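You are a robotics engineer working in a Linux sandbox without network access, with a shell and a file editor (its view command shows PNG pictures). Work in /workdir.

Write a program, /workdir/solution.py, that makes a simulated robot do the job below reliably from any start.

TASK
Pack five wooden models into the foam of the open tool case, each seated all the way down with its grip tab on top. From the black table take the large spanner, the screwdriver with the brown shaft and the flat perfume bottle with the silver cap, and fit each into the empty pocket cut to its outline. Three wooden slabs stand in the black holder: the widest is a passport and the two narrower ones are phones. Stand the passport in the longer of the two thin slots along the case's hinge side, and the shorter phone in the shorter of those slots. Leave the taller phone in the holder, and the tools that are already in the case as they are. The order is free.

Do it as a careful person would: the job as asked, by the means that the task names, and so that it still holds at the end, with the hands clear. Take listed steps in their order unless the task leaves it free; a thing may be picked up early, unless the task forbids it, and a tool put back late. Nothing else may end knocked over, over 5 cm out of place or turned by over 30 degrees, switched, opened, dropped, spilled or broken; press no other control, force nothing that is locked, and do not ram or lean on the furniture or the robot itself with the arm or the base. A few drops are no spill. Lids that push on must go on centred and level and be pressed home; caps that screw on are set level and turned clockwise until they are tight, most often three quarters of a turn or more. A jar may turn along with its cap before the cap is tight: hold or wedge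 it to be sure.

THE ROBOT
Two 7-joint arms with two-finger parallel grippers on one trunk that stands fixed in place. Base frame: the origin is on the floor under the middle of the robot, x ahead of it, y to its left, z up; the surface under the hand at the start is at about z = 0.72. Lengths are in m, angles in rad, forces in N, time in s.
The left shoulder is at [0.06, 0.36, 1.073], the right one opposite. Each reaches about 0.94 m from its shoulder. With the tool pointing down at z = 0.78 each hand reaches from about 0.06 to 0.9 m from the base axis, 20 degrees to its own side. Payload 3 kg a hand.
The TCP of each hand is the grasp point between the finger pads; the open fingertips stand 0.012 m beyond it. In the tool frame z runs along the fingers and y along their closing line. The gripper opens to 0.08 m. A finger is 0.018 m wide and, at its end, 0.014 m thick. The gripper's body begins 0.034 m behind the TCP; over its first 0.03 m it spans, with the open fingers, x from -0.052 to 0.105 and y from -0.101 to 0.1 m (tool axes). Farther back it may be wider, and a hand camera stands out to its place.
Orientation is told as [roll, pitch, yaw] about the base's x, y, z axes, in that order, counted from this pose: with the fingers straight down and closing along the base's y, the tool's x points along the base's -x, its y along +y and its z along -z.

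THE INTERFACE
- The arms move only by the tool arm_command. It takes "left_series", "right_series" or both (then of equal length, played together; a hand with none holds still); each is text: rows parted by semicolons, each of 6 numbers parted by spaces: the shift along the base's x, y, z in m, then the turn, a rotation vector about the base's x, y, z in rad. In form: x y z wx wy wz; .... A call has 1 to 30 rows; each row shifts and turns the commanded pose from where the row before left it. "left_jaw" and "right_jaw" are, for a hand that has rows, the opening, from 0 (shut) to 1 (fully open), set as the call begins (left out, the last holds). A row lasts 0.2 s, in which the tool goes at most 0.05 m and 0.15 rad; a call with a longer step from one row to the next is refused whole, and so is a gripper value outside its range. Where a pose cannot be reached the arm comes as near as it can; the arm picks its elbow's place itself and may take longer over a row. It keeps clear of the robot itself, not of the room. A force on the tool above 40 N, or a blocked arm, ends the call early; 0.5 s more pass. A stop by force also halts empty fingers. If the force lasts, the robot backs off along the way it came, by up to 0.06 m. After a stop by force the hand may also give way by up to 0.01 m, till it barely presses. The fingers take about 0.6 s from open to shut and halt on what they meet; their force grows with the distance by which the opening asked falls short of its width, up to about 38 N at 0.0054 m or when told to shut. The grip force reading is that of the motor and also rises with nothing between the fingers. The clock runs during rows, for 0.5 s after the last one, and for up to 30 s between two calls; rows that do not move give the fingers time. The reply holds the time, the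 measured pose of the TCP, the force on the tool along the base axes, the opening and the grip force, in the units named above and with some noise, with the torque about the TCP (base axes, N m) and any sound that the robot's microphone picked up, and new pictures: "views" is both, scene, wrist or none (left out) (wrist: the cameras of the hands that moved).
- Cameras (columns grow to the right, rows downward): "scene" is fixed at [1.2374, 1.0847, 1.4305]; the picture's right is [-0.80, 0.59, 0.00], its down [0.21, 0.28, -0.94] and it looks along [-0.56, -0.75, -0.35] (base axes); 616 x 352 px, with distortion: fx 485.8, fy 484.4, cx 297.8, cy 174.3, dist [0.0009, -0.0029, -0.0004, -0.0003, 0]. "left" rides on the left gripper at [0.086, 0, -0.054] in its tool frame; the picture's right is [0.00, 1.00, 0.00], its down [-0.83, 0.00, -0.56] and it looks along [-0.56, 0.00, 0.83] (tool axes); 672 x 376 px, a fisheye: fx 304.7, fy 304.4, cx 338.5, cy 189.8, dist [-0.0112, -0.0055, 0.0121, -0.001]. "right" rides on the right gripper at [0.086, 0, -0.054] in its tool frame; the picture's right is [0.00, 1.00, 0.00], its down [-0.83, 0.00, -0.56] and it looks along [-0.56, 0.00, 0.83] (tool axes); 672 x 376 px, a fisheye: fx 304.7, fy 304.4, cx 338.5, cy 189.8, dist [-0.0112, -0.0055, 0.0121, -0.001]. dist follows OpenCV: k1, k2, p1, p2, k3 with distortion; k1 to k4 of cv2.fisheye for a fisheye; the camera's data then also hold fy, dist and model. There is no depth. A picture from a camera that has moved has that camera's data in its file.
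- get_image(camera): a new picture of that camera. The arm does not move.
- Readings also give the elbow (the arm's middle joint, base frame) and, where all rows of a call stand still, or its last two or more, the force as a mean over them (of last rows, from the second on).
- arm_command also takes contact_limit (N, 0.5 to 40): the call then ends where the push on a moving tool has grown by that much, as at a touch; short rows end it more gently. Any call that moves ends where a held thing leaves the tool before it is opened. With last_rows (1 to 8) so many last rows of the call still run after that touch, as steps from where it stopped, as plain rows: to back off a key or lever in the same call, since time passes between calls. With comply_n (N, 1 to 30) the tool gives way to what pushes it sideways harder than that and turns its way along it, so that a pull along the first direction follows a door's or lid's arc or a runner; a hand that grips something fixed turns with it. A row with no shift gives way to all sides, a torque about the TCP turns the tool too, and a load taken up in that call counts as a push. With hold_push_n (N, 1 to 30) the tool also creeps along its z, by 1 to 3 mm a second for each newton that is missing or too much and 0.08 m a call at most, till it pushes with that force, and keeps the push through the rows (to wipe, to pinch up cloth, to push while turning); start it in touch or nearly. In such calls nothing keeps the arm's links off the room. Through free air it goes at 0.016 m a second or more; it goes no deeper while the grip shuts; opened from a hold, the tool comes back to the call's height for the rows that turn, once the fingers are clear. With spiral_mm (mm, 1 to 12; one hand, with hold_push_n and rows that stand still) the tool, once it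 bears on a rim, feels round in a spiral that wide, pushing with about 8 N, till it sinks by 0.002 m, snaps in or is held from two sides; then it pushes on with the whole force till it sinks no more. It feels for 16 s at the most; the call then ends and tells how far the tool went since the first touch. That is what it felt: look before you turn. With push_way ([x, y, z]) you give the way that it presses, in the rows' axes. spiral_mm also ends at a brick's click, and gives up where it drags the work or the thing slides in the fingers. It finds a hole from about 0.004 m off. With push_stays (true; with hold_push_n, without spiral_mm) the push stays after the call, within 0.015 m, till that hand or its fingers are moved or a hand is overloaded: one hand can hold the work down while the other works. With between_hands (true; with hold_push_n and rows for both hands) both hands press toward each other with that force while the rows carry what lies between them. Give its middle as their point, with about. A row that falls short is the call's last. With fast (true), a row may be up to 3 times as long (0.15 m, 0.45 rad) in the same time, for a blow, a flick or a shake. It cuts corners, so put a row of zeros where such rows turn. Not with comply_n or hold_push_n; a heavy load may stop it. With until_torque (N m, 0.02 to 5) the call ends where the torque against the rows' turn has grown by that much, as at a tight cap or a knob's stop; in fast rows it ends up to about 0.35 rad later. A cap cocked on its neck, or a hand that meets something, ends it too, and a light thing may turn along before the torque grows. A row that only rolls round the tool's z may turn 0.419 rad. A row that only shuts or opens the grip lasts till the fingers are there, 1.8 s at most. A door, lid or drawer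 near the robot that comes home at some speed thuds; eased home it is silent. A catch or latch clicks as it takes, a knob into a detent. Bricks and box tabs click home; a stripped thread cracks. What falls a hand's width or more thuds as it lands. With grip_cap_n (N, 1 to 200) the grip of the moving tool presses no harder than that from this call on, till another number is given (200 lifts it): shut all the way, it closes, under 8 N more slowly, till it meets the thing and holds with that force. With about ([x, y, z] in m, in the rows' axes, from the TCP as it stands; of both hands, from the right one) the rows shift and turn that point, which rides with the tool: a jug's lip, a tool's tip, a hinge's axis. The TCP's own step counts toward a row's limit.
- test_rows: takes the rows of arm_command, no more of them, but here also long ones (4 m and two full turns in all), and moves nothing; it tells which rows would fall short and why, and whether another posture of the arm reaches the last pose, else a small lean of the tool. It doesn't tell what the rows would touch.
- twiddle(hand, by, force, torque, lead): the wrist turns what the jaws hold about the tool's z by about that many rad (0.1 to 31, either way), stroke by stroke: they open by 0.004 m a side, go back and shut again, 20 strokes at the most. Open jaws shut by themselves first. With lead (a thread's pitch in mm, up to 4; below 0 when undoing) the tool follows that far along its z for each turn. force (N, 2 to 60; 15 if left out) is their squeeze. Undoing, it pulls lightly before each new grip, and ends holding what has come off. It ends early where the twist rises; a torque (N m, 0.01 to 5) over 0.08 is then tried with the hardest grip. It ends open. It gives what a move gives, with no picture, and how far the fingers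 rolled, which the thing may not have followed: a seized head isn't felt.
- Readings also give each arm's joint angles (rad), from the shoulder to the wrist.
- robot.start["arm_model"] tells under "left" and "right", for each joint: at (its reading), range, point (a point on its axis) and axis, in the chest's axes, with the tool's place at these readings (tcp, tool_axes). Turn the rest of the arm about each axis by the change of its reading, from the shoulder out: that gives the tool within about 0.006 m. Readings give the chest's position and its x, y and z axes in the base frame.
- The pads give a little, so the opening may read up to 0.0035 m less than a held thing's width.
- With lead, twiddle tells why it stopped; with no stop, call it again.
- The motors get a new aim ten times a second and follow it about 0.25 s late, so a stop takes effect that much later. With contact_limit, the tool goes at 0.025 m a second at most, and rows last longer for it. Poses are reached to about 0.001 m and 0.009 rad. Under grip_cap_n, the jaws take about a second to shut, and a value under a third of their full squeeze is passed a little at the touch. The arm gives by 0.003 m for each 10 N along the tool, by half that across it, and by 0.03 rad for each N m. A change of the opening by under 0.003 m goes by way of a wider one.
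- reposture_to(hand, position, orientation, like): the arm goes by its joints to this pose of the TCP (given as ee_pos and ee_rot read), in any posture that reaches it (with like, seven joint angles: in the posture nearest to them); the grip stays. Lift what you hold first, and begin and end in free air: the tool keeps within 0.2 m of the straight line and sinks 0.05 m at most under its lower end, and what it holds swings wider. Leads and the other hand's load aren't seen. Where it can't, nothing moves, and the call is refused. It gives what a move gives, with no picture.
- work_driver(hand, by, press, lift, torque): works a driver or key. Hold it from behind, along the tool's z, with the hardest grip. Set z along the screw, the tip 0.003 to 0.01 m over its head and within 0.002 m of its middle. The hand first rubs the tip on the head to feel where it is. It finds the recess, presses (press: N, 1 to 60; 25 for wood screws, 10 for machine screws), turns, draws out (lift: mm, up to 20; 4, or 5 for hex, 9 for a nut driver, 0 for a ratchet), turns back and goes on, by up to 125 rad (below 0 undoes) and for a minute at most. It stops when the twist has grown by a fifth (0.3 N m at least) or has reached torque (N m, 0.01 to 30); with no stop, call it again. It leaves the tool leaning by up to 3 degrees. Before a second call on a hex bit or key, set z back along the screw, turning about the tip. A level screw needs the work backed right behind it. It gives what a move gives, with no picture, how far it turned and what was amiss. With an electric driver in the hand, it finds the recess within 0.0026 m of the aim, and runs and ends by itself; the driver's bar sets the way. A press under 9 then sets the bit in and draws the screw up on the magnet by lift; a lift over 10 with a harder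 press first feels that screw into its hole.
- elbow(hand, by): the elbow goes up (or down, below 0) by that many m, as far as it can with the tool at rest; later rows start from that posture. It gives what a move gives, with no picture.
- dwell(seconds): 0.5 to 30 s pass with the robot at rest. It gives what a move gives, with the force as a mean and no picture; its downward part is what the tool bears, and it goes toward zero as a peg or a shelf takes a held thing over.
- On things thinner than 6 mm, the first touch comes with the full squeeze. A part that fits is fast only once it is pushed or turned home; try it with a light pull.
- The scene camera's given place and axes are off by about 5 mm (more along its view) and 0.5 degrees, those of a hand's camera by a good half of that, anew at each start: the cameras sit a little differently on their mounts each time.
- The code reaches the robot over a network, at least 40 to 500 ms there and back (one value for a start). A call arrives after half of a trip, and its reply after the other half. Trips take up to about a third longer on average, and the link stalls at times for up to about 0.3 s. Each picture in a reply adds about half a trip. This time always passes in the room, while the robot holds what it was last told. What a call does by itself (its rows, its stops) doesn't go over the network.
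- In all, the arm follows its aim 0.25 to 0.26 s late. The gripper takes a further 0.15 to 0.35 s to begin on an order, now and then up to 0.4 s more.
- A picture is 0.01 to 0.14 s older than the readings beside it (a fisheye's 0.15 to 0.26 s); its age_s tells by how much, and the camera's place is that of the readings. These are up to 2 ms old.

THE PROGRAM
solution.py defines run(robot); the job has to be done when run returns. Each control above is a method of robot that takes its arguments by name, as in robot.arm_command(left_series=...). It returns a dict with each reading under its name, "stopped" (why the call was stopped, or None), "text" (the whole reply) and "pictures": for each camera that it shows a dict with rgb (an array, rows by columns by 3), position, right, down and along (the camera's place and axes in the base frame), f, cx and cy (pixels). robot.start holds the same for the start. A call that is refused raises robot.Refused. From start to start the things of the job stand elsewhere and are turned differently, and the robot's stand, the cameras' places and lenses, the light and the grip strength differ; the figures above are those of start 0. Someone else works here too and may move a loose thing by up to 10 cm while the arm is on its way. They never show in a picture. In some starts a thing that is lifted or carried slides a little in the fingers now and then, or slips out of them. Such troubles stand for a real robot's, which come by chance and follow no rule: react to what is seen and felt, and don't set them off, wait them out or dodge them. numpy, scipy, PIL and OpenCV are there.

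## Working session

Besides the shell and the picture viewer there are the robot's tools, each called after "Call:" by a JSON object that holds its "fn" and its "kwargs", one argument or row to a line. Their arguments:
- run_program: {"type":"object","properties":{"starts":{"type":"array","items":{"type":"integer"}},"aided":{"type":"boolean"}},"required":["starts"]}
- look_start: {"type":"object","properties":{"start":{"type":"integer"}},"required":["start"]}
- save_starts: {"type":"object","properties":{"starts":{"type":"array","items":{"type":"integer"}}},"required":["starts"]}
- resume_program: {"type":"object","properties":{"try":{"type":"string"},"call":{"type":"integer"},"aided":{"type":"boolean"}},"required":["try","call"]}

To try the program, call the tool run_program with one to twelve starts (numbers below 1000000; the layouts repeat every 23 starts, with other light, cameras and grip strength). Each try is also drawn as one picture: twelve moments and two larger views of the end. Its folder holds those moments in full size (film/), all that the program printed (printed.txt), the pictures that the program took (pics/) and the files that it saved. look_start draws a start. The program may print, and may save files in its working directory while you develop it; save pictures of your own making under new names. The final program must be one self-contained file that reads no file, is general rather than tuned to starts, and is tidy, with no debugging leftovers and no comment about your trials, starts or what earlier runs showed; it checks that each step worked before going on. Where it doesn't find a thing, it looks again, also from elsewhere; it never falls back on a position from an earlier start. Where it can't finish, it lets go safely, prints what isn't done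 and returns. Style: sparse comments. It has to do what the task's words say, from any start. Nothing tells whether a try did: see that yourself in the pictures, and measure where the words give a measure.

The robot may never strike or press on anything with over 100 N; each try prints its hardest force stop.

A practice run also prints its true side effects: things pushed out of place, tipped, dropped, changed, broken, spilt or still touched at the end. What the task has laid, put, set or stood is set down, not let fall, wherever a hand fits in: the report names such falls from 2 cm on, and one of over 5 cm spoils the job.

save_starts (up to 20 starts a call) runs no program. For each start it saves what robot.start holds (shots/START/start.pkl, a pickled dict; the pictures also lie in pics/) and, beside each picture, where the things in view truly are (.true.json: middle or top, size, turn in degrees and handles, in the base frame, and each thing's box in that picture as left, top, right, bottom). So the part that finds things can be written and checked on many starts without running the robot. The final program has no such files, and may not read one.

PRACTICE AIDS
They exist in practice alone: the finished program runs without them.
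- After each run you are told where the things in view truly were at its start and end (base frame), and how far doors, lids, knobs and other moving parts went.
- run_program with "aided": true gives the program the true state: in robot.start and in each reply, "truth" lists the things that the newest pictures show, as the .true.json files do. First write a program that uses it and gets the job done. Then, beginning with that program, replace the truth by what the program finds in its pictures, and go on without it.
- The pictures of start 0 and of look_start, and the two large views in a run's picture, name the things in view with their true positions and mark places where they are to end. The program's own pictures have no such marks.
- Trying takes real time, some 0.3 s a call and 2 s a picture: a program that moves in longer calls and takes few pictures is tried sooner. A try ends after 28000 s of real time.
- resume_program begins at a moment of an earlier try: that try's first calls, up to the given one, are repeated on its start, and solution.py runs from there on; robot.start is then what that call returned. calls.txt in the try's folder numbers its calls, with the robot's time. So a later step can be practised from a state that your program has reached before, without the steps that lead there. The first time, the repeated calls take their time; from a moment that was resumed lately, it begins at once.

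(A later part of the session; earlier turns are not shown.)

```bash
cd /workdir && ls -la . src dev runs && cat src/a_geometry.py
```

```text
.:
total 44
drwxr-xr-x  8 agent agent 4096 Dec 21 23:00 .
drwxr-xr-x 22 root  root  4096 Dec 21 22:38 ..
drwxr-xr-x  2 agent agent 4096 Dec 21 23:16 dev
drwxr-xr-x  2 agent agent 4096 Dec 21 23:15 pics
drwxr-xr-x  5 agent agent 4096 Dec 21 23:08 runs
drwxr-xr-x 25 agent agent 4096 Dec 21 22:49 shots
-rw-r--r--  1 agent agent 1690 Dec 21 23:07 solution.py
drwxr-xr-x  2 agent agent 4096 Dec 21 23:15 src
drwxr-xr-x  3 agent agent 4096 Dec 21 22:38 start0
-rw-r--r--  1 agent agent  715 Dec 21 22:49 tab.py

dev:
total 76
drwxr-xr-x 2 agent agent 4096 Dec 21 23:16 .
drwxr-xr-x 8 agent agent 4096 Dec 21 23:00 ..
-rw-r--r-- 1 agent agent 1865 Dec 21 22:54 ba.py
-rw-r--r-- 1 agent agent 3483 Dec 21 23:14 ba2.py
-rw-r--r-- 1 agent agent 3664 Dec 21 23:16 ba3.py
-rw-r--r-- 1 agent agent 1508 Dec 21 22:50 base.py
-rw-r--r-- 1 agent agent 2415 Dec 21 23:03 fitshapes.py
-rw-r--r-- 1 agent agent 2231 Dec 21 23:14 foam.pkl
-rw-r--r-- 1 agent agent  559 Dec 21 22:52 mont.py
-rw-r--r-- 1 agent agent 1453 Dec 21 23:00 shapes_fit.py
-rw-r--r-- 1 agent agent 1226 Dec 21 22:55 t1.py
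-rw-r--r-- 1 agent agent  941 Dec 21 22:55 t2.py
-rw-r--r-- 1 agent agent  915 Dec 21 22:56 t3.py
-rw-r--r-- 1 agent agent  418 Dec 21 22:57 t4.py
-rw-r--r-- 1 agent agent 1551 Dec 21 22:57 t5.py
-rw-r--r-- 1 agent agent 1604 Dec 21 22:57 t6.py
-rw-r--r-- 1 agent agent 1091 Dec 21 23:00 t7.py
-rw-r--r-- 1 agent agent  672 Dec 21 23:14 t8.py
-rw-r--r-- 1 agent agent 3385 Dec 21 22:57 vis0.py

runs:
total 20
drwxr-xr-x 5 agent agent 4096 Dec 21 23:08 .
drwxr-xr-x 8 agent agent 4096 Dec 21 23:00 ..
drwxr-xr-x 3 agent agent 4096 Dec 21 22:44 002_start1
drwxr-xr-x 4 agent agent 4096 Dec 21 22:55 004_start0
drwxr-xr-x 4 agent agent 4096 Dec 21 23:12 005_start3

src:
total 24
drwxr-xr-x 2 agent agent 4096 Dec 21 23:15 .
drwxr-xr-x 8 agent agent 4096 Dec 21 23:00 ..
-rw-r--r-- 1 agent agent 7050 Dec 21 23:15 a_geometry.py
-rw-r--r-- 1 agent agent 8090 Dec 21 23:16 c_vision.py
"""Packs the spanner, screwdriver, perfume bottle, passport and short phone into the foam of the tool case.

The hand cameras are calibrated on the foam, and every model is located by fitting its known outline to the
pictures. Grips and routes are chosen by simulating the arm among the things found.
"""
import itertools

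import cv2
import numpy as np
from scipy.spatial.transform import Rotation

MM = 1e-3
DEG = np.pi / 180
TABLE_Z = 0.72
X, Y, Z = np.eye(3)


# ---------------------------------------------------------------- geometry

def pose(position=(0, 0, 0), rotvec=(0, 0, 0)):
    position, rotvec = np.broadcast_arrays(np.asarray(position, float), np.asarray(rotvec, float))
    frame = np.zeros(position.shape[:-1] + (4, 4))
    frame[..., :3, :3] = Rotation.from_rotvec(np.array(rotvec).reshape(-1, 3)).as_matrix().reshape(frame.shape[:-2] + (3, 3))
    frame[..., :3, 3] = position
    frame[..., 3, 3] = 1
    return frame


def turn(axis, angle):
    return pose(rotvec=np.multiply.outer(angle, axis))


def inverse(frame):
    return np.linalg.inv(frame)


def carry(frame, points):
    return points @ np.swapaxes(frame[..., :3, :3], -1, -2) + frame[..., None, :3, 3]


def origin(frame):
    return frame[..., :3, 3]


def shifted(frame, offset):
    return pose(offset) @ frame


def rotvec(matrix):
    matrix = matrix[..., :3, :3]
    return Rotation.from_matrix(matrix.reshape(-1, 3, 3)).as_rotvec().reshape(matrix.shape[:-2] + (3,))


def difference(start, end):
    """Shift and turn, in base axes, that lead from one pose to another."""
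    spin = rotvec(end[..., :3, :3] @ np.swapaxes(start[..., :3, :3], -1, -2))
    return np.concatenate([origin(end) - origin(start), spin], -1)


def heading(frame):
    return np.arctan2(frame[..., 1, 0], frame[..., 0, 0])


def norm(vectors):
    return np.linalg.norm(vectors, axis=-1)


def unit(vectors):
    return vectors / (norm(vectors)[..., None] + 1e-12)


def dot(a, b):
    return (a * b).sum(-1)


class Boxes:
    """A set of oriented boxes."""

    def __init__(self, frames=(), halves=()):
        self.frames = np.reshape(frames, (-1, 4, 4))
        self.halves = np.reshape(halves, (-1, 3))

    @classmethod
    def spanning(cls, *spans):
        """Each span is x0, x1, y0, y1, z0, z1 in mm."""
        spans = np.reshape(spans, (-1, 3, 2)) * MM
        return cls(pose(spans.mean(2)), np.ptp(spans, axis=2) / 2)

    def __add__(self, other):
        return Boxes(np.concatenate([self.frames, other.frames]), np.concatenate([self.halves, other.halves]))

    def at(self, frame):
        return Boxes(frame @ self.frames, self.halves)

    def grown(self, margin):
        return Boxes(self.frames, np.maximum(self.halves + margin, 0))

    def local(self, points):
        axes = self.frames[:, :3, :3]
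        flat = points.reshape(-1, 3) @ axes.transpose(1, 0, 2).reshape(3, -1)
        return flat.reshape(points.shape[:-1] + (len(axes), 3)) - np.einsum('mi,mij->mj', origin(self.frames), axes)

    def distance(self, points):
        """Signed distance of each point to the nearest box."""
        flat = np.ascontiguousarray(points.reshape(-1, 3).T, np.float32)
        nearest = np.full(flat.shape[1], 9, np.float32)
        for frame, half in zip(inverse(self.frames).astype(np.float32), self.halves.astype(np.float32)):
            excess = abs(frame[:3, :3] @ flat + frame[:3, 3:]) - half[:, None]
            inside = np.minimum(excess.max(0), 0)
            nearest = np.minimum(nearest, np.sqrt(np.square(np.maximum(excess, 0)).sum(0)) + inside)
        return nearest.reshape(points.shape[:-1])

    def hide(self, eye, points):
        """Whether a box lies between the eye and each point."""
        if not len(self.halves):
            return np.zeros(points.shape[:-1], bool)
        start = self.local(eye)
        along = self.local(points) - start + 1e-9
        a, b = (-self.halves - start) / along, (self.halves - start) / along
        enter, leave = np.minimum(a, b).max(-1), np.maximum(a, b).min(-1)
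        return ((enter < leave) & (enter < 1) & (leave > 0)).any(-1)

    def skin(self, spacing):
        """Points that cover the faces of the boxes."""
        points = []
        for frame, half in zip(self.frames, self.halves):
            grid = np.array(list(itertools.product(*(np.linspace(-1, 1, int(2 * h / spacing) + 2) for h in half))))
            points.append(carry(frame, grid[abs(grid).max(1) == 1] * half))
        return np.concatenate(points)


def arc(x, y, radius, start=0, end=352.5):
    angles = np.linspace(start, end, int(abs(end - start) / 7.5 * min(1, (radius / 30) ** 0.5)) + 2) * DEG
    return np.c_[x + radius * np.cos(angles), y + radius * np.sin(angles)]


def rounded(x0, x1, y0, y1, radius=0.0):
    if not radius:
        return np.array([(x1, y1), (x0, y1), (x0, y0), (x1, y0)], float)
    centres = rounded(x0 + radius, x1 - radius, y0 + radius, y1 - radius)
    return np.concatenate([arc(x, y, radius, 90 * k, 90 * k + 90) for k, (x, y) in enumerate(centres)])


def mirrored(half):
    """Completes an outline, given for y > 0 from +x to -x, by its mirror image."""
    half = np.vstack(half)
    return np.concatenate([half, (half * (1, -1))[half[:, 1] > 1e-6][::-1]])


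def walk(outline, spacing):
    """Evenly spread points of a closed outline, with the direction at each."""
    sides = np.roll(outline, -1, 0) - outline
    reached = np.r_[0, np.cumsum(norm(sides))]
    count = round(reached[-1] / spacing)
    places = (np.arange(count) + 0.5) * reached[-1] / count
    side = np.searchsorted(reached, places) - 1
    directions = unit(sides)[side]
    return outline[side] + directions * (places - reached[side])[:, None], directions


WOOD, GROOVE, METAL = range(3)


def prism(outline, z0, z1, frame=np.eye(4), taper=1.0, kind=WOOD, spacing=2.5, ends=(0, 1)):
    """Edge samples of an extruded outline (mm, anticlockwise).

    Each row holds the point, the edge's direction, the normals of the two faces that meet there, and the kind.
    """
    rows = []

    def add(xy, share, direction, first, second):
        xy, share = np.asarray(xy), np.broadcast_to(share, len(xy))
        points = np.c_[xy * (1 + (taper - 1) * share)[:, None], z0 + (z1 - z0) * share] * MM
        vectors = [np.broadcast_to(v, points.shape) @ frame[:3, :3].T for v in (direction, first, second)]
        rows.append(np.c_[carry(frame, points), *vectors, np.full(len(points), kind)])

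    points, directions = walk(outline, spacing)
    directions = np.c_[directions, np.zeros(len(points))]
    for end in ends:
        add(points, end, directions, (2 * end - 1) * Z, np.cross(directions, Z))
    sides = np.c_[unit(np.roll(outline, -1, 0) - outline), np.zeros(len(outline))]
    count = round((z1 - z0) / spacing)
    for corner, before, after in zip(outline, np.roll(sides, 1, 0), sides):
        if count and np.cross(before, after)[2] > 0:
            add(np.tile(corner, (count, 1)), (np.arange(count) + 0.5) / count, Z, np.cross(before, Z), np.cross(after, Z))
    return np.concatenate(rows)
```

```bash
cd /workdir && cat src/c_vision.py
```

```text
# ---------------------------------------------------------------- seeing

LENS_AXES = np.array([(0, 1, 0), (-0.8272, 0, -0.5619), (-0.5619, 0, 0.8272)]).T
LENS_PLACE = np.array([0.086, 0, -0.054])


class Camera:
    """What is learnt about a hand camera: how it sits on its mount, and its colour cast."""

    def __init__(self):
        self.mount = pose(LENS_PLACE @ LENS_AXES)
        self.blue_gain = 1.0


class View:
    """A picture from a hand camera."""

    def __init__(self, picture, tool, opening, camera):
        self.picture, self.tool, self.camera = picture, tool, camera
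        left, _, right = np.linalg.svd(np.stack([picture[k] for k in ('right', 'down', 'along')], 1))
        self.base = pose(origin(tool))
        self.base[:3, :3] = left @ right
        self.gripper = gripper_boxes(opening).at(tool).grown(2.5 * MM)
        self.rgb = cv2.GaussianBlur(np.asarray(picture['rgb'], np.float32), (0, 0), 0.6)
        self.grey = self.rgb.mean(2)

    @property
    def frame(self):
        return self.base @ self.camera.mount

    @property
    def wood(self):
        return np.maximum(self.rgb[..., 0] - self.camera.blue_gain * self.rgb[..., 2], -3)

    def project(self, points):
        frame, lens = self.frame, self.picture
        local = (points - origin(frame)) @ frame[:3, :3]
        radius = np.hypot(local[..., 0], local[..., 1]) + 1e-12
        angle = np.minimum(np.arctan2(radius, local[..., 2]), 1.4)
        scale = angle * np.polyval([*lens['dist'][3::-1], 1], angle ** 2) / radius
        return local[..., :2] * scale[..., None] * (lens['f'], lens['fy']) + (lens['cx'], lens['cy'])

    def shows(self, points, screens=Boxes()):
        pixels = self.project(points)
        size = np.array(self.grey.shape[::-1])
        inside = ((pixels > 4) & (pixels < size - 5)).all(-1) & (norm(pixels - size / 2) < 0.48 * size[0])
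        inside[inside] = ~(self.gripper + screens).hide(origin(self.frame), points[inside])
        return inside

    def sample(self, image, points):
        return lookup(image, self.project(points))


def lookup(image, pixels):
    grid = np.ascontiguousarray(pixels, np.float32)
    if grid.ndim == 2:
        return lookup(image, grid[None])[0]
    if not grid.size:
        return np.zeros(grid.shape[:2] + image.shape[2:])
    return cv2.remap(image, grid, None, cv2.INTER_LINEAR, borderMode=cv2.BORDER_REPLICATE)


def expected_edges(view, shape, frame, screens, reach):
    """The edge samples that should show: their index, place, direction, darker side and whether they are contours."""
    eye = origin(view.frame)
    points = carry(frame, shape.edges[:, :3])
    along, first, second = (shape.edges[:, k:k + 3] @ frame[:3, :3].T for k in (3, 6, 9))
    kind = shape.edges[:, 12]
    sight = unit(eye - points)
    facing_first, facing_second = dot(first, sight), dot(second, sight)
    body = shape.solid.at(frame)
    contour = ((facing_first > 0) != (facing_second > 0)) & (kind != GROOVE)
    contour[contour] = ~body.hide(eye, points[contour] - 0.1 * sight[contour])
    rise = first[:, 2] - second[:, 2]
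    lit = np.where(rise > 0, facing_first, facing_second) > 0.1
    lit &= (abs(rise) > 0.5) & (np.maximum(first[:, 2], second[:, 2]) > 0.4)
    crease = lit & (facing_first > 0) & (facing_second > 0) & (kind == WOOD)
    darker = np.where(crease[:, None], -np.where(rise[:, None] > 0, first, second), first + second)
    darker[kind == GROOVE] = -second[kind == GROOVE]
    keep = (contour | crease | (kind == GROOVE)) & (abs(dot(along, sight)) < 0.95)
    keep[keep] = view.shows(points[keep], screens + body)
    faint, bright = keep & ~lit, keep & crease
    if faint.any() and bright.any():
        gaps = norm(view.project(points[faint])[:, None] - view.project(points[bright]))
        keep[faint] = gaps.min(1) > reach + 2
    return np.flatnonzero(keep), points[keep], along[keep], darker[keep], contour[keep]


def measure_edges(view, shape, frame, screens, reach):
    """Searches across each expected edge; gives its index, offset and strength, and how the offset moves."""
    index, points, along, darker, contour = expected_edges(view, shape, frame, screens, reach)
    pixels = view.project(points)
    motion = np.stack([view.project(points + 1e-5 * axis) - pixels for axis in (X, Y, Z)], -1) / 1e-5
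    tangent = unit(np.einsum('nij,nj->ni', motion, along))
    normal = tangent[:, ::-1] * (1, -1)
    gradient = np.einsum('ni,nij->nj', normal, motion)
    side = np.where(dot(gradient, darker) < 0, -1, 1)[:, None]
    normal, gradient = normal * side, gradient * side

    offsets = np.arange(-reach - 2.5, reach + 2.6, 0.5)
    line = pixels[:, None] + offsets[:, None] * normal[:, None]
    grey, wood = (sum(lookup(image, line + k * tangent[:, None]) for k in (-1, 0, 1)) / 3 for image in (view.grey, view.wood))
    drop, fading = (grey[:, 2:-6] - grey[:, 6:-2]) / 2, (wood[:, :-8] - wood[:, 8:]) / 4
    outline = (abs(drop) + fading) * np.clip(fading / 1.5, 0, 1)
    drop = np.where(contour[:, None], np.where(shape.edges[index, 12, None] == METAL, abs(drop), outline), drop)
    before, middle, after = drop[:, :-2], drop[:, 1:-1], drop[:, 2:]
    offsets = offsets[5:-5]
    peaks = np.where((middle >= before) & (middle > after), np.maximum(middle, 0), 0)
    best = np.arange(len(index)), (np.sqrt(peaks) * np.exp(-0.7 * (offsets / reach) ** 2)).argmax(1)
    bend = np.maximum(2 * middle[best] - before[best] - after[best], 1e-6)
    found = offsets[best[1]] + 0.25 * np.clip((after[best] - before[best]) / bend, -1, 1)
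    return index, found, peaks[best], points, gradient


def twist_rows(pivot, points, gradient):
    local, pull = carry(inverse(pivot), points), gradient @ pivot[:3, :3]
    return np.c_[pull, np.cross(local, pull)]


class Fit:
    """Pose of a shape fitted to the edges in some views.

    The shape may move from its first guess along and about the pivot's axes, by about `slack` (mm and degrees).
    With `calibrate`, the mount of the views' camera is fitted too.
    """

    MOUNT_SLACK = np.r_[4 * MM, 4 * MM, 6 * MM, np.full(3, 0.4 * DEG)]
    NOISE = 1.0

    def __init__(self, views, shape, guess, slack, pivot=None, screens=Boxes(), reaches=(8, 5, 3, 2, 2), calibrate=False):
        pivot = shifted(np.eye(4), origin(guess)) if pivot is None else pivot
        slack = np.r_[np.multiply(slack, [MM] * 3 + [DEG] * 3), self.MOUNT_SLACK if calibrate else np.full(6, 1e-9), 0.3]
        state = np.zeros(13)
        mount = views[0].camera.mount
        self.pose, self.match, self.count = guess, 0.0, 0
        for reach in reaches:
            rows, found, strength = [], [], []
            for view in views:
                _, offset, power, points, gradient = measure_edges(view, shape, self.pose, screens, reach)
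                rows.append(np.c_[twist_rows(pivot, points, gradient), -twist_rows(view.frame, points, gradient), np.ones(len(points))])
                found.append(offset)
                strength.append(power)
            rows, found, strength = np.concatenate(rows), np.concatenate(found) - state[12], np.concatenate(strength)
            if len(found) < 12:
                self.match = 0.0
                return
            trust = np.clip((strength - 1.0) / 4, 0, 1)
            step = np.zeros(13)
            for scale in np.geomspace(reach / 2, max(reach / 6, 0.4), 6):
                weight = trust / (1 + ((found - rows @ step) / scale) ** 2) / self.NOISE ** 2
                information = rows.T @ (rows * weight[:, None]) + np.diag(slack ** -2.0)
                step = np.linalg.solve(information, rows.T @ (weight * found) - state / slack ** 2)
            state += step
            self.pose = pivot @ pose(state[:3], state[3:6]) @ inverse(pivot) @ guess
            if calibrate:
                views[0].camera.mount = mount @ pose(state[6:9], state[9:12])
            self.misses = found - rows @ step
            self.count = len(found)
            self.match = float(np.mean((abs(self.misses) < 1.0) & (strength > 1.5)))
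        self.spread = np.sqrt(np.diag(np.linalg.inv(information)))
```

```bash
cd /workdir && cat dev/base.py dev/vis0.py dev/shapes_fit.py dev/fitshapes.py dev/ba3.py dev/t6.py
```

```text
import numpy as np, pickle
from scipy.spatial.transform import Rotation as Rot
R0=np.diag([-1.,1,-1])
def rpy(r,p,y): return Rot.from_euler('xyz',[r,p,y]).as_matrix()@R0
def ori(yaw,tilt=0,roll=0):
    # yaw about z; tilt>0: fingers point forward
    return Rot.from_euler('ZYX',np.radians([yaw,-tilt,roll])).as_matrix()@R0
class B:
    def __init__(s,robot):
        s.r=robot; s.last=robot.start; s.log=[]
    def pose(s,h): return np.array(s.last[h+'_ee_pos']),rpy(*s.last[h+'_ee_rot'])
    def move(s,h,p,R,views='none',step=.04,hold=2,**kw):
        p0,Ra=s.pose(h); d=np.array(p)-p0; w=Rot.from_matrix(R@Ra.T).as_rotvec()
        n=int(max(1,np.ceil(np.linalg.norm(d)/step),np.ceil(np.linalg.norm(w)/.14)))
        rows=[np.r_[d,w]/n]*n+[np.zeros(6)]*hold
        while rows:
            c,rows=rows[:30],rows[30:]
            s.last=s.r.arm_command(**{h+'_series':';'.join(' '.join('%.6f'%v for v in r) for r in c)},views='none' if rows else views,**kw)
        p1,R1=s.pose(h)
        print(h,np.round(p,4),'err',np.round((p1-p)*1e3,1),np.round(np.degrees(Rot.from_matrix(R1@R.T).as_rotvec()),2),s.last['stopped'],s.last[h+'_joint angles'],s.last['clock'])
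        if s.last.get('pictures'): s.log.append(s.last)
        return s.last
    def view(s,h,target,dist,yaw,tilt,views='wrist'):
        R=ori(yaw,tilt); al=R@np.array([-.5619,0,.8272])
        p=np.array(target)-al*dist-R@np.array([.086,0,-.054])
        return s.move(h,p,R,views)
    def save(s): pickle.dump(s.log,open('log.pkl','wb'))
import numpy as np, cv2, pickle, sys
from scipy.spatial.transform import Rotation as Rot
from scipy.optimize import least_squares
from base import *
class V:
    def __init__(s,rep,h):
        p=rep['pictures'][h]; s.h=h; s.rgb=p['rgb']; s.p=p; s.rep=rep
        R=np.stack([p['right'],p['down'],p['along']],1); u,_,vt=np.linalg.svd(R); s.R0=u@vt; s.c0=np.array(p['position'])
        s.set(np.zeros(6))
    def set(s,e):
        s.R=s.R0@Rot.from_rotvec(e[3:6]).as_matrix(); s.c=s.c0+s.R0@e[:3]
    def proj(s,X):
        q=(X-s.c)@s.R; p=s.p; r=np.hypot(q[...,0],q[...,1])+1e-12; t=np.arctan2(r,q[...,2]); k=p['dist']; t2=t*t
        if p['model']=='fisheye': d=t*(1+t2*(k[0]+t2*(k[1]+t2*(k[2]+t2*k[3]))))/r
        else: d=1/q[...,2]
        return np.stack([p['cx']+p['f']*d*q[...,0],p['cy']+p['fy']*d*q[...,1]],-1)
    def ray(s,uv):
        p=s.p; x=(uv[...,0]-p['cx'])/p['f']; y=(uv[...,1]-p['cy'])/p['fy']; d=np.hypot(x,y)+1e-12; t=d.copy(); k=p['dist']
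        for _ in range(8):
            t2=t*t; t=d/(1+t2*(k[0]+t2*(k[1]+t2*(k[2]+t2*k[3]))))
        return np.stack([np.sin(t)*x/d,np.sin(t)*y/d,np.cos(t)],-1)@s.R.T
    def rect(s,o,ex,ey,nx,ny,res):
        j,i=np.meshgrid(np.arange(nx),np.arange(ny))
        X=np.array(o)+res*(j[...,None]*np.array(ex)+i[...,None]*np.array(ey))
        uv=s.proj(X).astype(np.float32)
        return cv2.remap(s.rgb,uv[...,0],uv[...,1],cv2.INTER_CUBIC)
def load(run):
    L=pickle.load(open(run+'/log.pkl','rb'))
    return [V(r,h) for r in L for h in r['pictures'] if h!='scene']
def save(f,im): cv2.imwrite(f,im[...,::-1])
def grid(im,u0,v0,res,step=.01,sv=-1):
    im=np.ascontiguousarray(im).copy()
    for k in range(-200,200):
        j=int(round((k*step-u0)/res)); i=int(round((k*step-v0)/res*sv))
        if 0<=j<im.shape[1]:
            im[::5,j]=(0,255,0)
            if k%2==0: cv2.putText(im,'%d'%round(k*step*1e3),(j+2,12),0,.4,(255,255,0))
        if 0<=i<im.shape[0]: im[i,::5]=(0,255,0); cv2.putText(im,'%d'%round(k*step*1e3),(2,i-2),0,.4,(255,255,0))
    return im
def top(v,c,yaw,z,hx,hy,res=.0003):
    a=np.radians(yaw); ex=np.array([np.cos(a),np.sin(a),0]); ey=np.array([-np.sin(a),np.cos(a),0])
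    return grid(v.rect(np.r_[c,z]-hx*ex+hy*ey,ex,-ey,int(2*hx/res),int(2*hy/res),res),-hx,hy,res)
def side(v,c,yaw,off,z0,z1,hx,res=.0003,base=.72):
    a=np.radians(yaw); ex=np.array([np.cos(a),np.sin(a),0]); ey=np.array([-np.sin(a),np.cos(a),0])
    return grid(v.rect(np.r_[c,base+z1]-hx*ex+off*ey,ex,[0,0,-1],int(2*hx/res),int((z1-z0)/res),res),-hx,z1,res)
def stack(ims,cols=1):
    w=max(i.shape[1] for i in ims); h=max(i.shape[0] for i in ims)
    W=np.zeros((h*((len(ims)+cols-1)//cols),w*cols,3),np.uint8)
    for k,i in enumerate(ims): W[h*(k//cols):h*(k//cols)+i.shape[0],w*(k%cols):w*(k%cols)+i.shape[1]]=i
    return W
import json,glob
def truth(s):
    th={}
    for f in glob.glob(f'/workdir/shots/{s}/pics/*.true.json'):
        for t in json.load(open(f))['things']: th[t['name']]=t
    return th
def offset(s):
    t=truth(s)['large spanner pocket']['top']; return np.array([t[0]-.788,t[1]+.018,0])
def shot(s,h):
    v=V(pickle.load(open(f'/workdir/shots/{s}/start.pkl','rb')),h); return v
def line3(im,v,a,b,col,k=1):
    X=np.linspace(a,b,40); ok=((X-v.c)@v.R[:,2])>.05
    uv=(v.proj(X[ok])+.5)*k-.5
    if len(uv)>1: cv2.polylines(im,[np.round(uv*8).astype(np.int32)],False,col,1,cv2.LINE_AA,3)
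# parametric shapes for offline fitting
import numpy as np
exec(open('/workdir/src/a_geometry.py').read())
ALONG_X=pose(rotvec=(0,np.pi/2,0)); UPRIGHT=pose(rotvec=(np.pi/2,0,0))
def spanner_outline(ring,rr,jaw,rj,shaft,gap,apex,flank):
    a=lambda h,r: np.arcsin(h/r)/DEG
    return mirrored([(apex,0),(flank,gap),arc(jaw,0,rj,a(gap,rj),180-a(shaft,rj)),arc(ring,0,rr,a(shaft,rr),180)])
FOAM0=dict(
 sp=[-125,59,.6,-98.5,35,99.5,36.5,18,10.7,88,94],
 dr=[-137,132,111.5,12,-4.5,17.8,-111.5,25.8],
 cam=[-207.5,-77,-28.7,15,-176,-108.5,32],
 bo=[-256.5,-156,-100.5,-32.5,9], cap=[-230,-183,-130.5,9],
 sm=[-129,-88.5,-101.7,-38,8], mh=[-151.5,-132,-107.5,7], mi=[-31,115,-174.5,-64.5,18],
 pa=[-248,-149.5,-161,-142.5], ph=[-131.5,-53,-159.3,-143], sq=[33,101.5,-57.5,10.5,22],
 rim=[-340,340,-256,242,13,12])
def foam_outlines(P):
    def put(o,x,y,a): return carry(pose((x,y,0),(0,0,a*DEG)),np.c_[o,0*o[:,0]])[:,:2]
    s=P['sp']; d=P['dr']; c=P['cam']; k=P['cap']; m=P['mh']
    return dict(sp=put(spanner_outline(*s[3:]),*s[:3]),
      dr=put(mirrored([(d[2],d[3]),(d[4],d[5]),(d[4],d[7]),(d[6],d[7])]),d[0],d[1],180),
      cam=np.array([(c[0],c[2]),(c[1],c[2]),(c[1],c[3]),(c[5],c[3]),(c[5],c[6]),(c[4],c[6]),(c[4],c[3]),(c[0],c[3])]),
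      bo=rounded(*P['bo']),cap=rounded(k[0],k[1],k[2],-90,k[3]),sm=rounded(*P['sm']),mh=rounded(m[0],0,m[1],m[2],m[3]),mi=rounded(*P['mi']),
      pa=rounded(*P['pa']),ph=rounded(*P['ph']),sq=rounded(*P['sq']))
import pickle,sys
exec(open('/workdir/dev/shapes_fit.py').read())
exec(open('/workdir/src/c_vision.py').read())
from scipy.optimize import least_squares
np.set_printoptions(suppress=True,linewidth=170,precision=2)
def gripper_boxes(opening):
    g=opening/2/MM
    f=[(-9,9,g,g+15,-7,12),(-10,10,g+5,g+21,-16,-5),(-11,11,g+9,g+27,-36,-14)]
    return Boxes.spanning(*f,*[(a,b,-d,-c,e,h) for a,b,c,d,e,h in f],(-24,24,-101,101,-50,-34),(-32,32,-102,102,-100,-45))
class Shape:
    def __init__(s,edges,solid=Boxes()): s.edges=np.concatenate(edges); s.solid=solid
def toolpose(r,h):
    T=pose(r[h+'_ee_pos']); T[:3,:3]=Rotation.from_euler('xyz',r[h+'_ee_rot']).as_matrix()@np.diag([-1.,1,-1]); return T
def loadviews(run):
    cams={h:Camera() for h in('left','right')}; out=[]
    for r in pickle.load(open(run+'/log.pkl','rb')):
        for h in r['pictures']:
            if h!='scene':
                v=View(r['pictures'][h],toolpose(r,h),r[h+'_width'],cams[h]); v.h=h; out.append(v)
    return cams,out
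def foam(P):
    E=[]
    for k,o in foam_outlines(P).items():
        e=prism(o,0,0,kind=GROOVE,ends=(1,),spacing=3)
        x,y=e[:,0]/MM,e[:,1]/MM
        if k=='bo': e=e[~((y<-95)&(x>-235)&(x<-178))]
        if k=='cap': e=e[y<-108]
        if k=='mh': e=e[x<-38]
        if k=='mi': e=e[~((x<-25)&(y>-138)&(y<-102))]
        E.append(e); 
    s=Shape(E); s.ids=np.concatenate([[k]*len(e) for k,e in zip(foam_outlines(P),E)]); return s
def draw(v,shape,T,k=2,screens=Boxes(),reach=2,im=None):
    if im is None: im=cv2.resize(v.picture['rgb'],None,fx=k,fy=k,interpolation=cv2.INTER_CUBIC)
    i,f,s,p,g=measure_edges(v,shape,T,screens,reach)
    for u,a,b in zip((v.project(p)+.5)*k-.5,f,s):
        cv2.circle(im,tuple(np.round(u*8).astype(int)),6,(0,255,0) if abs(a)<1 and b>1.5 else (255,0,0),-1,cv2.LINE_AA,3)
    return im
if __name__=='__main__':
    from vis0 import stack,save
    cams,vs=loadviews('../runs/004_start0'); F=foam(FOAM0); ims=[]
    for h,idx in (('left',(0,1,4)),('right',(-3,-2,-1))):
        W=[vs[i] for i in idx]
        f=Fit(W,F,pose((.913,-.077,.929)),(20,20,1,.01,.01,2),calibrate=True)
        print(h,origin(f.pose)*1e3,heading(f.pose)/DEG,f.match,f.count,np.median(abs(f.misses)),(inverse(Camera().mount)@cams[h].mount)[:3,3]*1e3,rotvec(cams[h].mount)*1e3,f.spread*1e3)
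        ims+=[draw(v,F,f.pose)[:,200:1150] for v in W[1:]]
    save('../pics/m.png',stack(ims,2))
from ba2 import *
from vis0 import stack,save
def tab(x0,x1,y0,y1,z0,z1): return prism(rounded(x0,x1,y0,y1),z0,z1,ends=(1,))
def spanner(P):
    o=P['o']; t=P['t']; h=P['h']
    hexa=np.array([(o[0]+h[0]*np.cos(a),h[0]*np.sin(a)) for a in -np.arange(6)*60*DEG])
    return Shape([prism(spanner_outline(*o),0,h[1]),prism(hexa,0,h[1],ends=(1,)),tab(*t[:4],h[1],t[4])],Boxes.spanning((-82,82,-15,15,0,15),(*t[:4],15,t[4])).grown(-.001))
def driver(P):
    b=P['b']; t=P['t']; c=P['c']; l=P['l']; F=pose((0,0,c[3]*MM))@ALONG_X
    return Shape([prism(rounded(b[0],b[1],-b[2],b[2]),0,b[3]),tab(*t[:4],b[3],t[4]),prism(arc(0,0,c[0]),-5,c[2],F,taper=c[1]/c[0],ends=()),
       prism(rounded(84,l[0],-l[1],l[1]),l[2]-3,l[2],ends=(1,))[:]],Boxes.spanning((b[0],b[1],-b[2],b[2],0,b[3]),(*t[:4],b[3],t[4])).grown(-.001))
def bottle(P):
    b=P['b']; t=P['t']; c=P['c']; n=P['n']; F=pose((0,c[4]*MM,c[3]*MM))@ALONG_X
    return Shape([prism(rounded(b[0],b[1],-b[2],b[2],b[3]),0,b[4]),tab(*t[:4],b[4],t[4]),prism(arc(0,0,n[0]),b[1],n[1],F,ends=(1,)),prism(arc(0,0,c[0]),c[1],c[2],F,kind=METAL,ends=(1,))],
      Boxes.spanning((b[0],b[1],-b[2],b[2],0,b[4]),(*t[:4],b[4],t[4])).grown(-.001))
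def slab(P):
    b=P['b']; t=P['t']
    return Shape([prism(rounded(-b[0],b[0],0,b[2],b[3]),-b[1],b[1],UPRIGHT),tab(*t[:4],b[2],t[4])],Boxes.spanning((-b[0],b[0],-b[1],b[1],0,b[2]),(*t[:4],b[2],t[4])).grown(-.001))
PS=dict(spanner=(spanner,dict(o=[-98.5,32,99.5,33.5,15,13.7,84.5,92.3],h=[15.6,15],t=[-28,28,-4,4,37]),(.432,.201,.72),-77),
 driver=(driver,dict(b=[-108.5,-6,20,31],t=[-91,-37,-4,4,53],c=[13,10,76,15.5],l=[108.5,7.5,17]),(.296,.229,.72),-84),
 bottle=(bottle,dict(b=[-41.5,19.5,47,6,26],t=[-35,13,-3,5,48],c=[12,26,45,12,0],n=[10,25]),(.299,.058,.72),-91),
 passport=(slab,dict(b=[46,6,125,0],t=[-24,24,-4,4,147]),(.358,-.113,.744),-90),
 phone=(slab,dict(b=[36,5,127,9],t=[-21.5,21.5,-4,4,149]),(.358,-.256,.744),-90),
 tall=(slab,dict(b=[36,5,155,9],t=[-21.5,21.5,-4,4,177]),(.386,-.256,.744),-90))
if __name__=='__main__':
    P,C=pickle.load(open('foam.pkl','rb'))
    cams,vs=loadviews('../runs/005_start3')
    for h in cams: cams[h].mount=C['005'][h].mount
    for h,v in (('left',vs[4]),('right',vs[24])):
        c=v.sample(v.rgb,np.random.rand(500,3)*[.2,.2,0]+[.62,-.15,.929]); print(np.median(c,0)); cams[h].blue_gain=np.median(c[:,0]/c[:,2])
    holder=Boxes.spanning((-40,40,-129.5,129.5,0,79)).at(pose((.37,-.18,.72)))
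    T={n:pose(p,(0,0,y*DEG)) for n,(m,Q,p,y) in PS.items()}; ims=[]
    for n,(m,Q,p,y) in PS.items():
        scr=holder
        for k in PS:
            if k!=n: scr=scr+PS[k][0](PS[k][1]).solid.at(T[k]).grown(.003)
        G=[]
        for W in (vs[12:21],vs[35:]):
            W=[v for v in W if norm(origin(v.frame)-p)<.42 and v.shows(np.array([p])+[0,0,.02 if m is not slab else .13])[0]]
            if len(W)<2: continue
            f=Fit(W,m(Q),T[n],(10,10,.1,.01,.01,3),screens=scr); G.append(dict(views=W,pose=f.pose,screens=scr))
        print('==',n,[len(g['views']) for g in G])
        fixed={'spanner':[('o',0)],'driver':[('b',0)],'bottle':[('b',0)],'passport':[('b',3)]}.get(n,[])
        joint(G,m,Q,lambda k,i:(k,i) not in fixed,rigid=(1,1,0,0,0,1) if m is not slab else (1,1,0,1,1,1),cal=False)
        for v in (G[0]['views'][1],G[0]['views'][-2]) if m is not slab else (G[-1]['views'][0],G[-1]['views'][3]):
            g=G[0] if m is not slab else G[-1]
            im=np.pad(draw(v,m(Q),g['pose'],3,scr),((300,300),(300,300),(0,0))); u=(v.project(carry(g['pose'],m(Q).edges[:,:3]).mean(0))*3).astype(int)+300
            ims.append(im[u[1]-220:u[1]+220,u[0]-240:u[0]+240])
    save('../pics/m.png',stack(ims,4))
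from vis0 import *
import re
np.set_printoptions(suppress=True,linewidth=170,precision=3)
st=pickle.load(open('../shots/0/start.pkl','rb'))
class K:
    def __init__(s,m):
        s.at=np.array(m['at']); s.ax=np.array(m['axis']); s.ax/=np.linalg.norm(s.ax,axis=1)[:,None]; s.pt=np.array(m['point'])+[0,0,1.073]; s.tcp=np.array(m['tcp'])+[0,0,1.073]; s.R=np.array(m['tool_axes']).T; s.rng=np.array(m['range'])
    def fk(s,q):
        R=np.eye(3);t=np.zeros(3);A=[];P=[]
        for i in range(7):
            A.append(R@s.ax[i]);P.append(R@s.pt[i]+t)
            Ri=Rot.from_rotvec(s.ax[i]*(q[i]-s.at[i])).as_matrix(); t=t+R@(s.pt[i]-Ri@s.pt[i]); R=R@Ri
        p=R@s.tcp+t;A=np.array(A);P=np.array(P)
        return p,R@s.R,np.r_[np.cross(A,p-P).T,A.T],P
L=[]
for l in open('../runs/004_start0/printed.txt'):
    m=re.match(r'(left|right) .*None (\[.*\]) ',l)
    if m: L.append((m[1],np.array(eval(m[2]))))
for h in ('left','right'):
    k=K(st['arm_model'][h]); Q=[k.at]+[q for a,q in L if a==h]
    for a,b in zip(Q,Q[1:]):
        p0,Ra,_,_=k.fk(a); p1,Rb,_,Pb=k.fk(b); w=Rot.from_matrix(Rb@Ra.T).as_rotvec(); q=a.copy()
        for u in np.linspace(0,1,30)[1:]:
            for _ in range(2):
                p,R,J,P=k.fk(q); e=np.r_[p0+u*(p1-p0)-p,Rot.from_matrix(Rot.from_rotvec(u*w).as_matrix()@Ra@R.T).as_rotvec()]
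                q=q+J.T@np.linalg.solve(J@J.T+1e-5*np.eye(6),e)
        print(h,b,q-b,np.round(np.linalg.norm(P[3]-Pb[3]),3))
    print([np.round((k.fk(np.array(r[h+'_joint angles']))[0]-r[h+'_ee_pos'])*1e3,1) for r in pickle.load(open('../runs/004_start0/log.pkl','rb'))[::4]])
```

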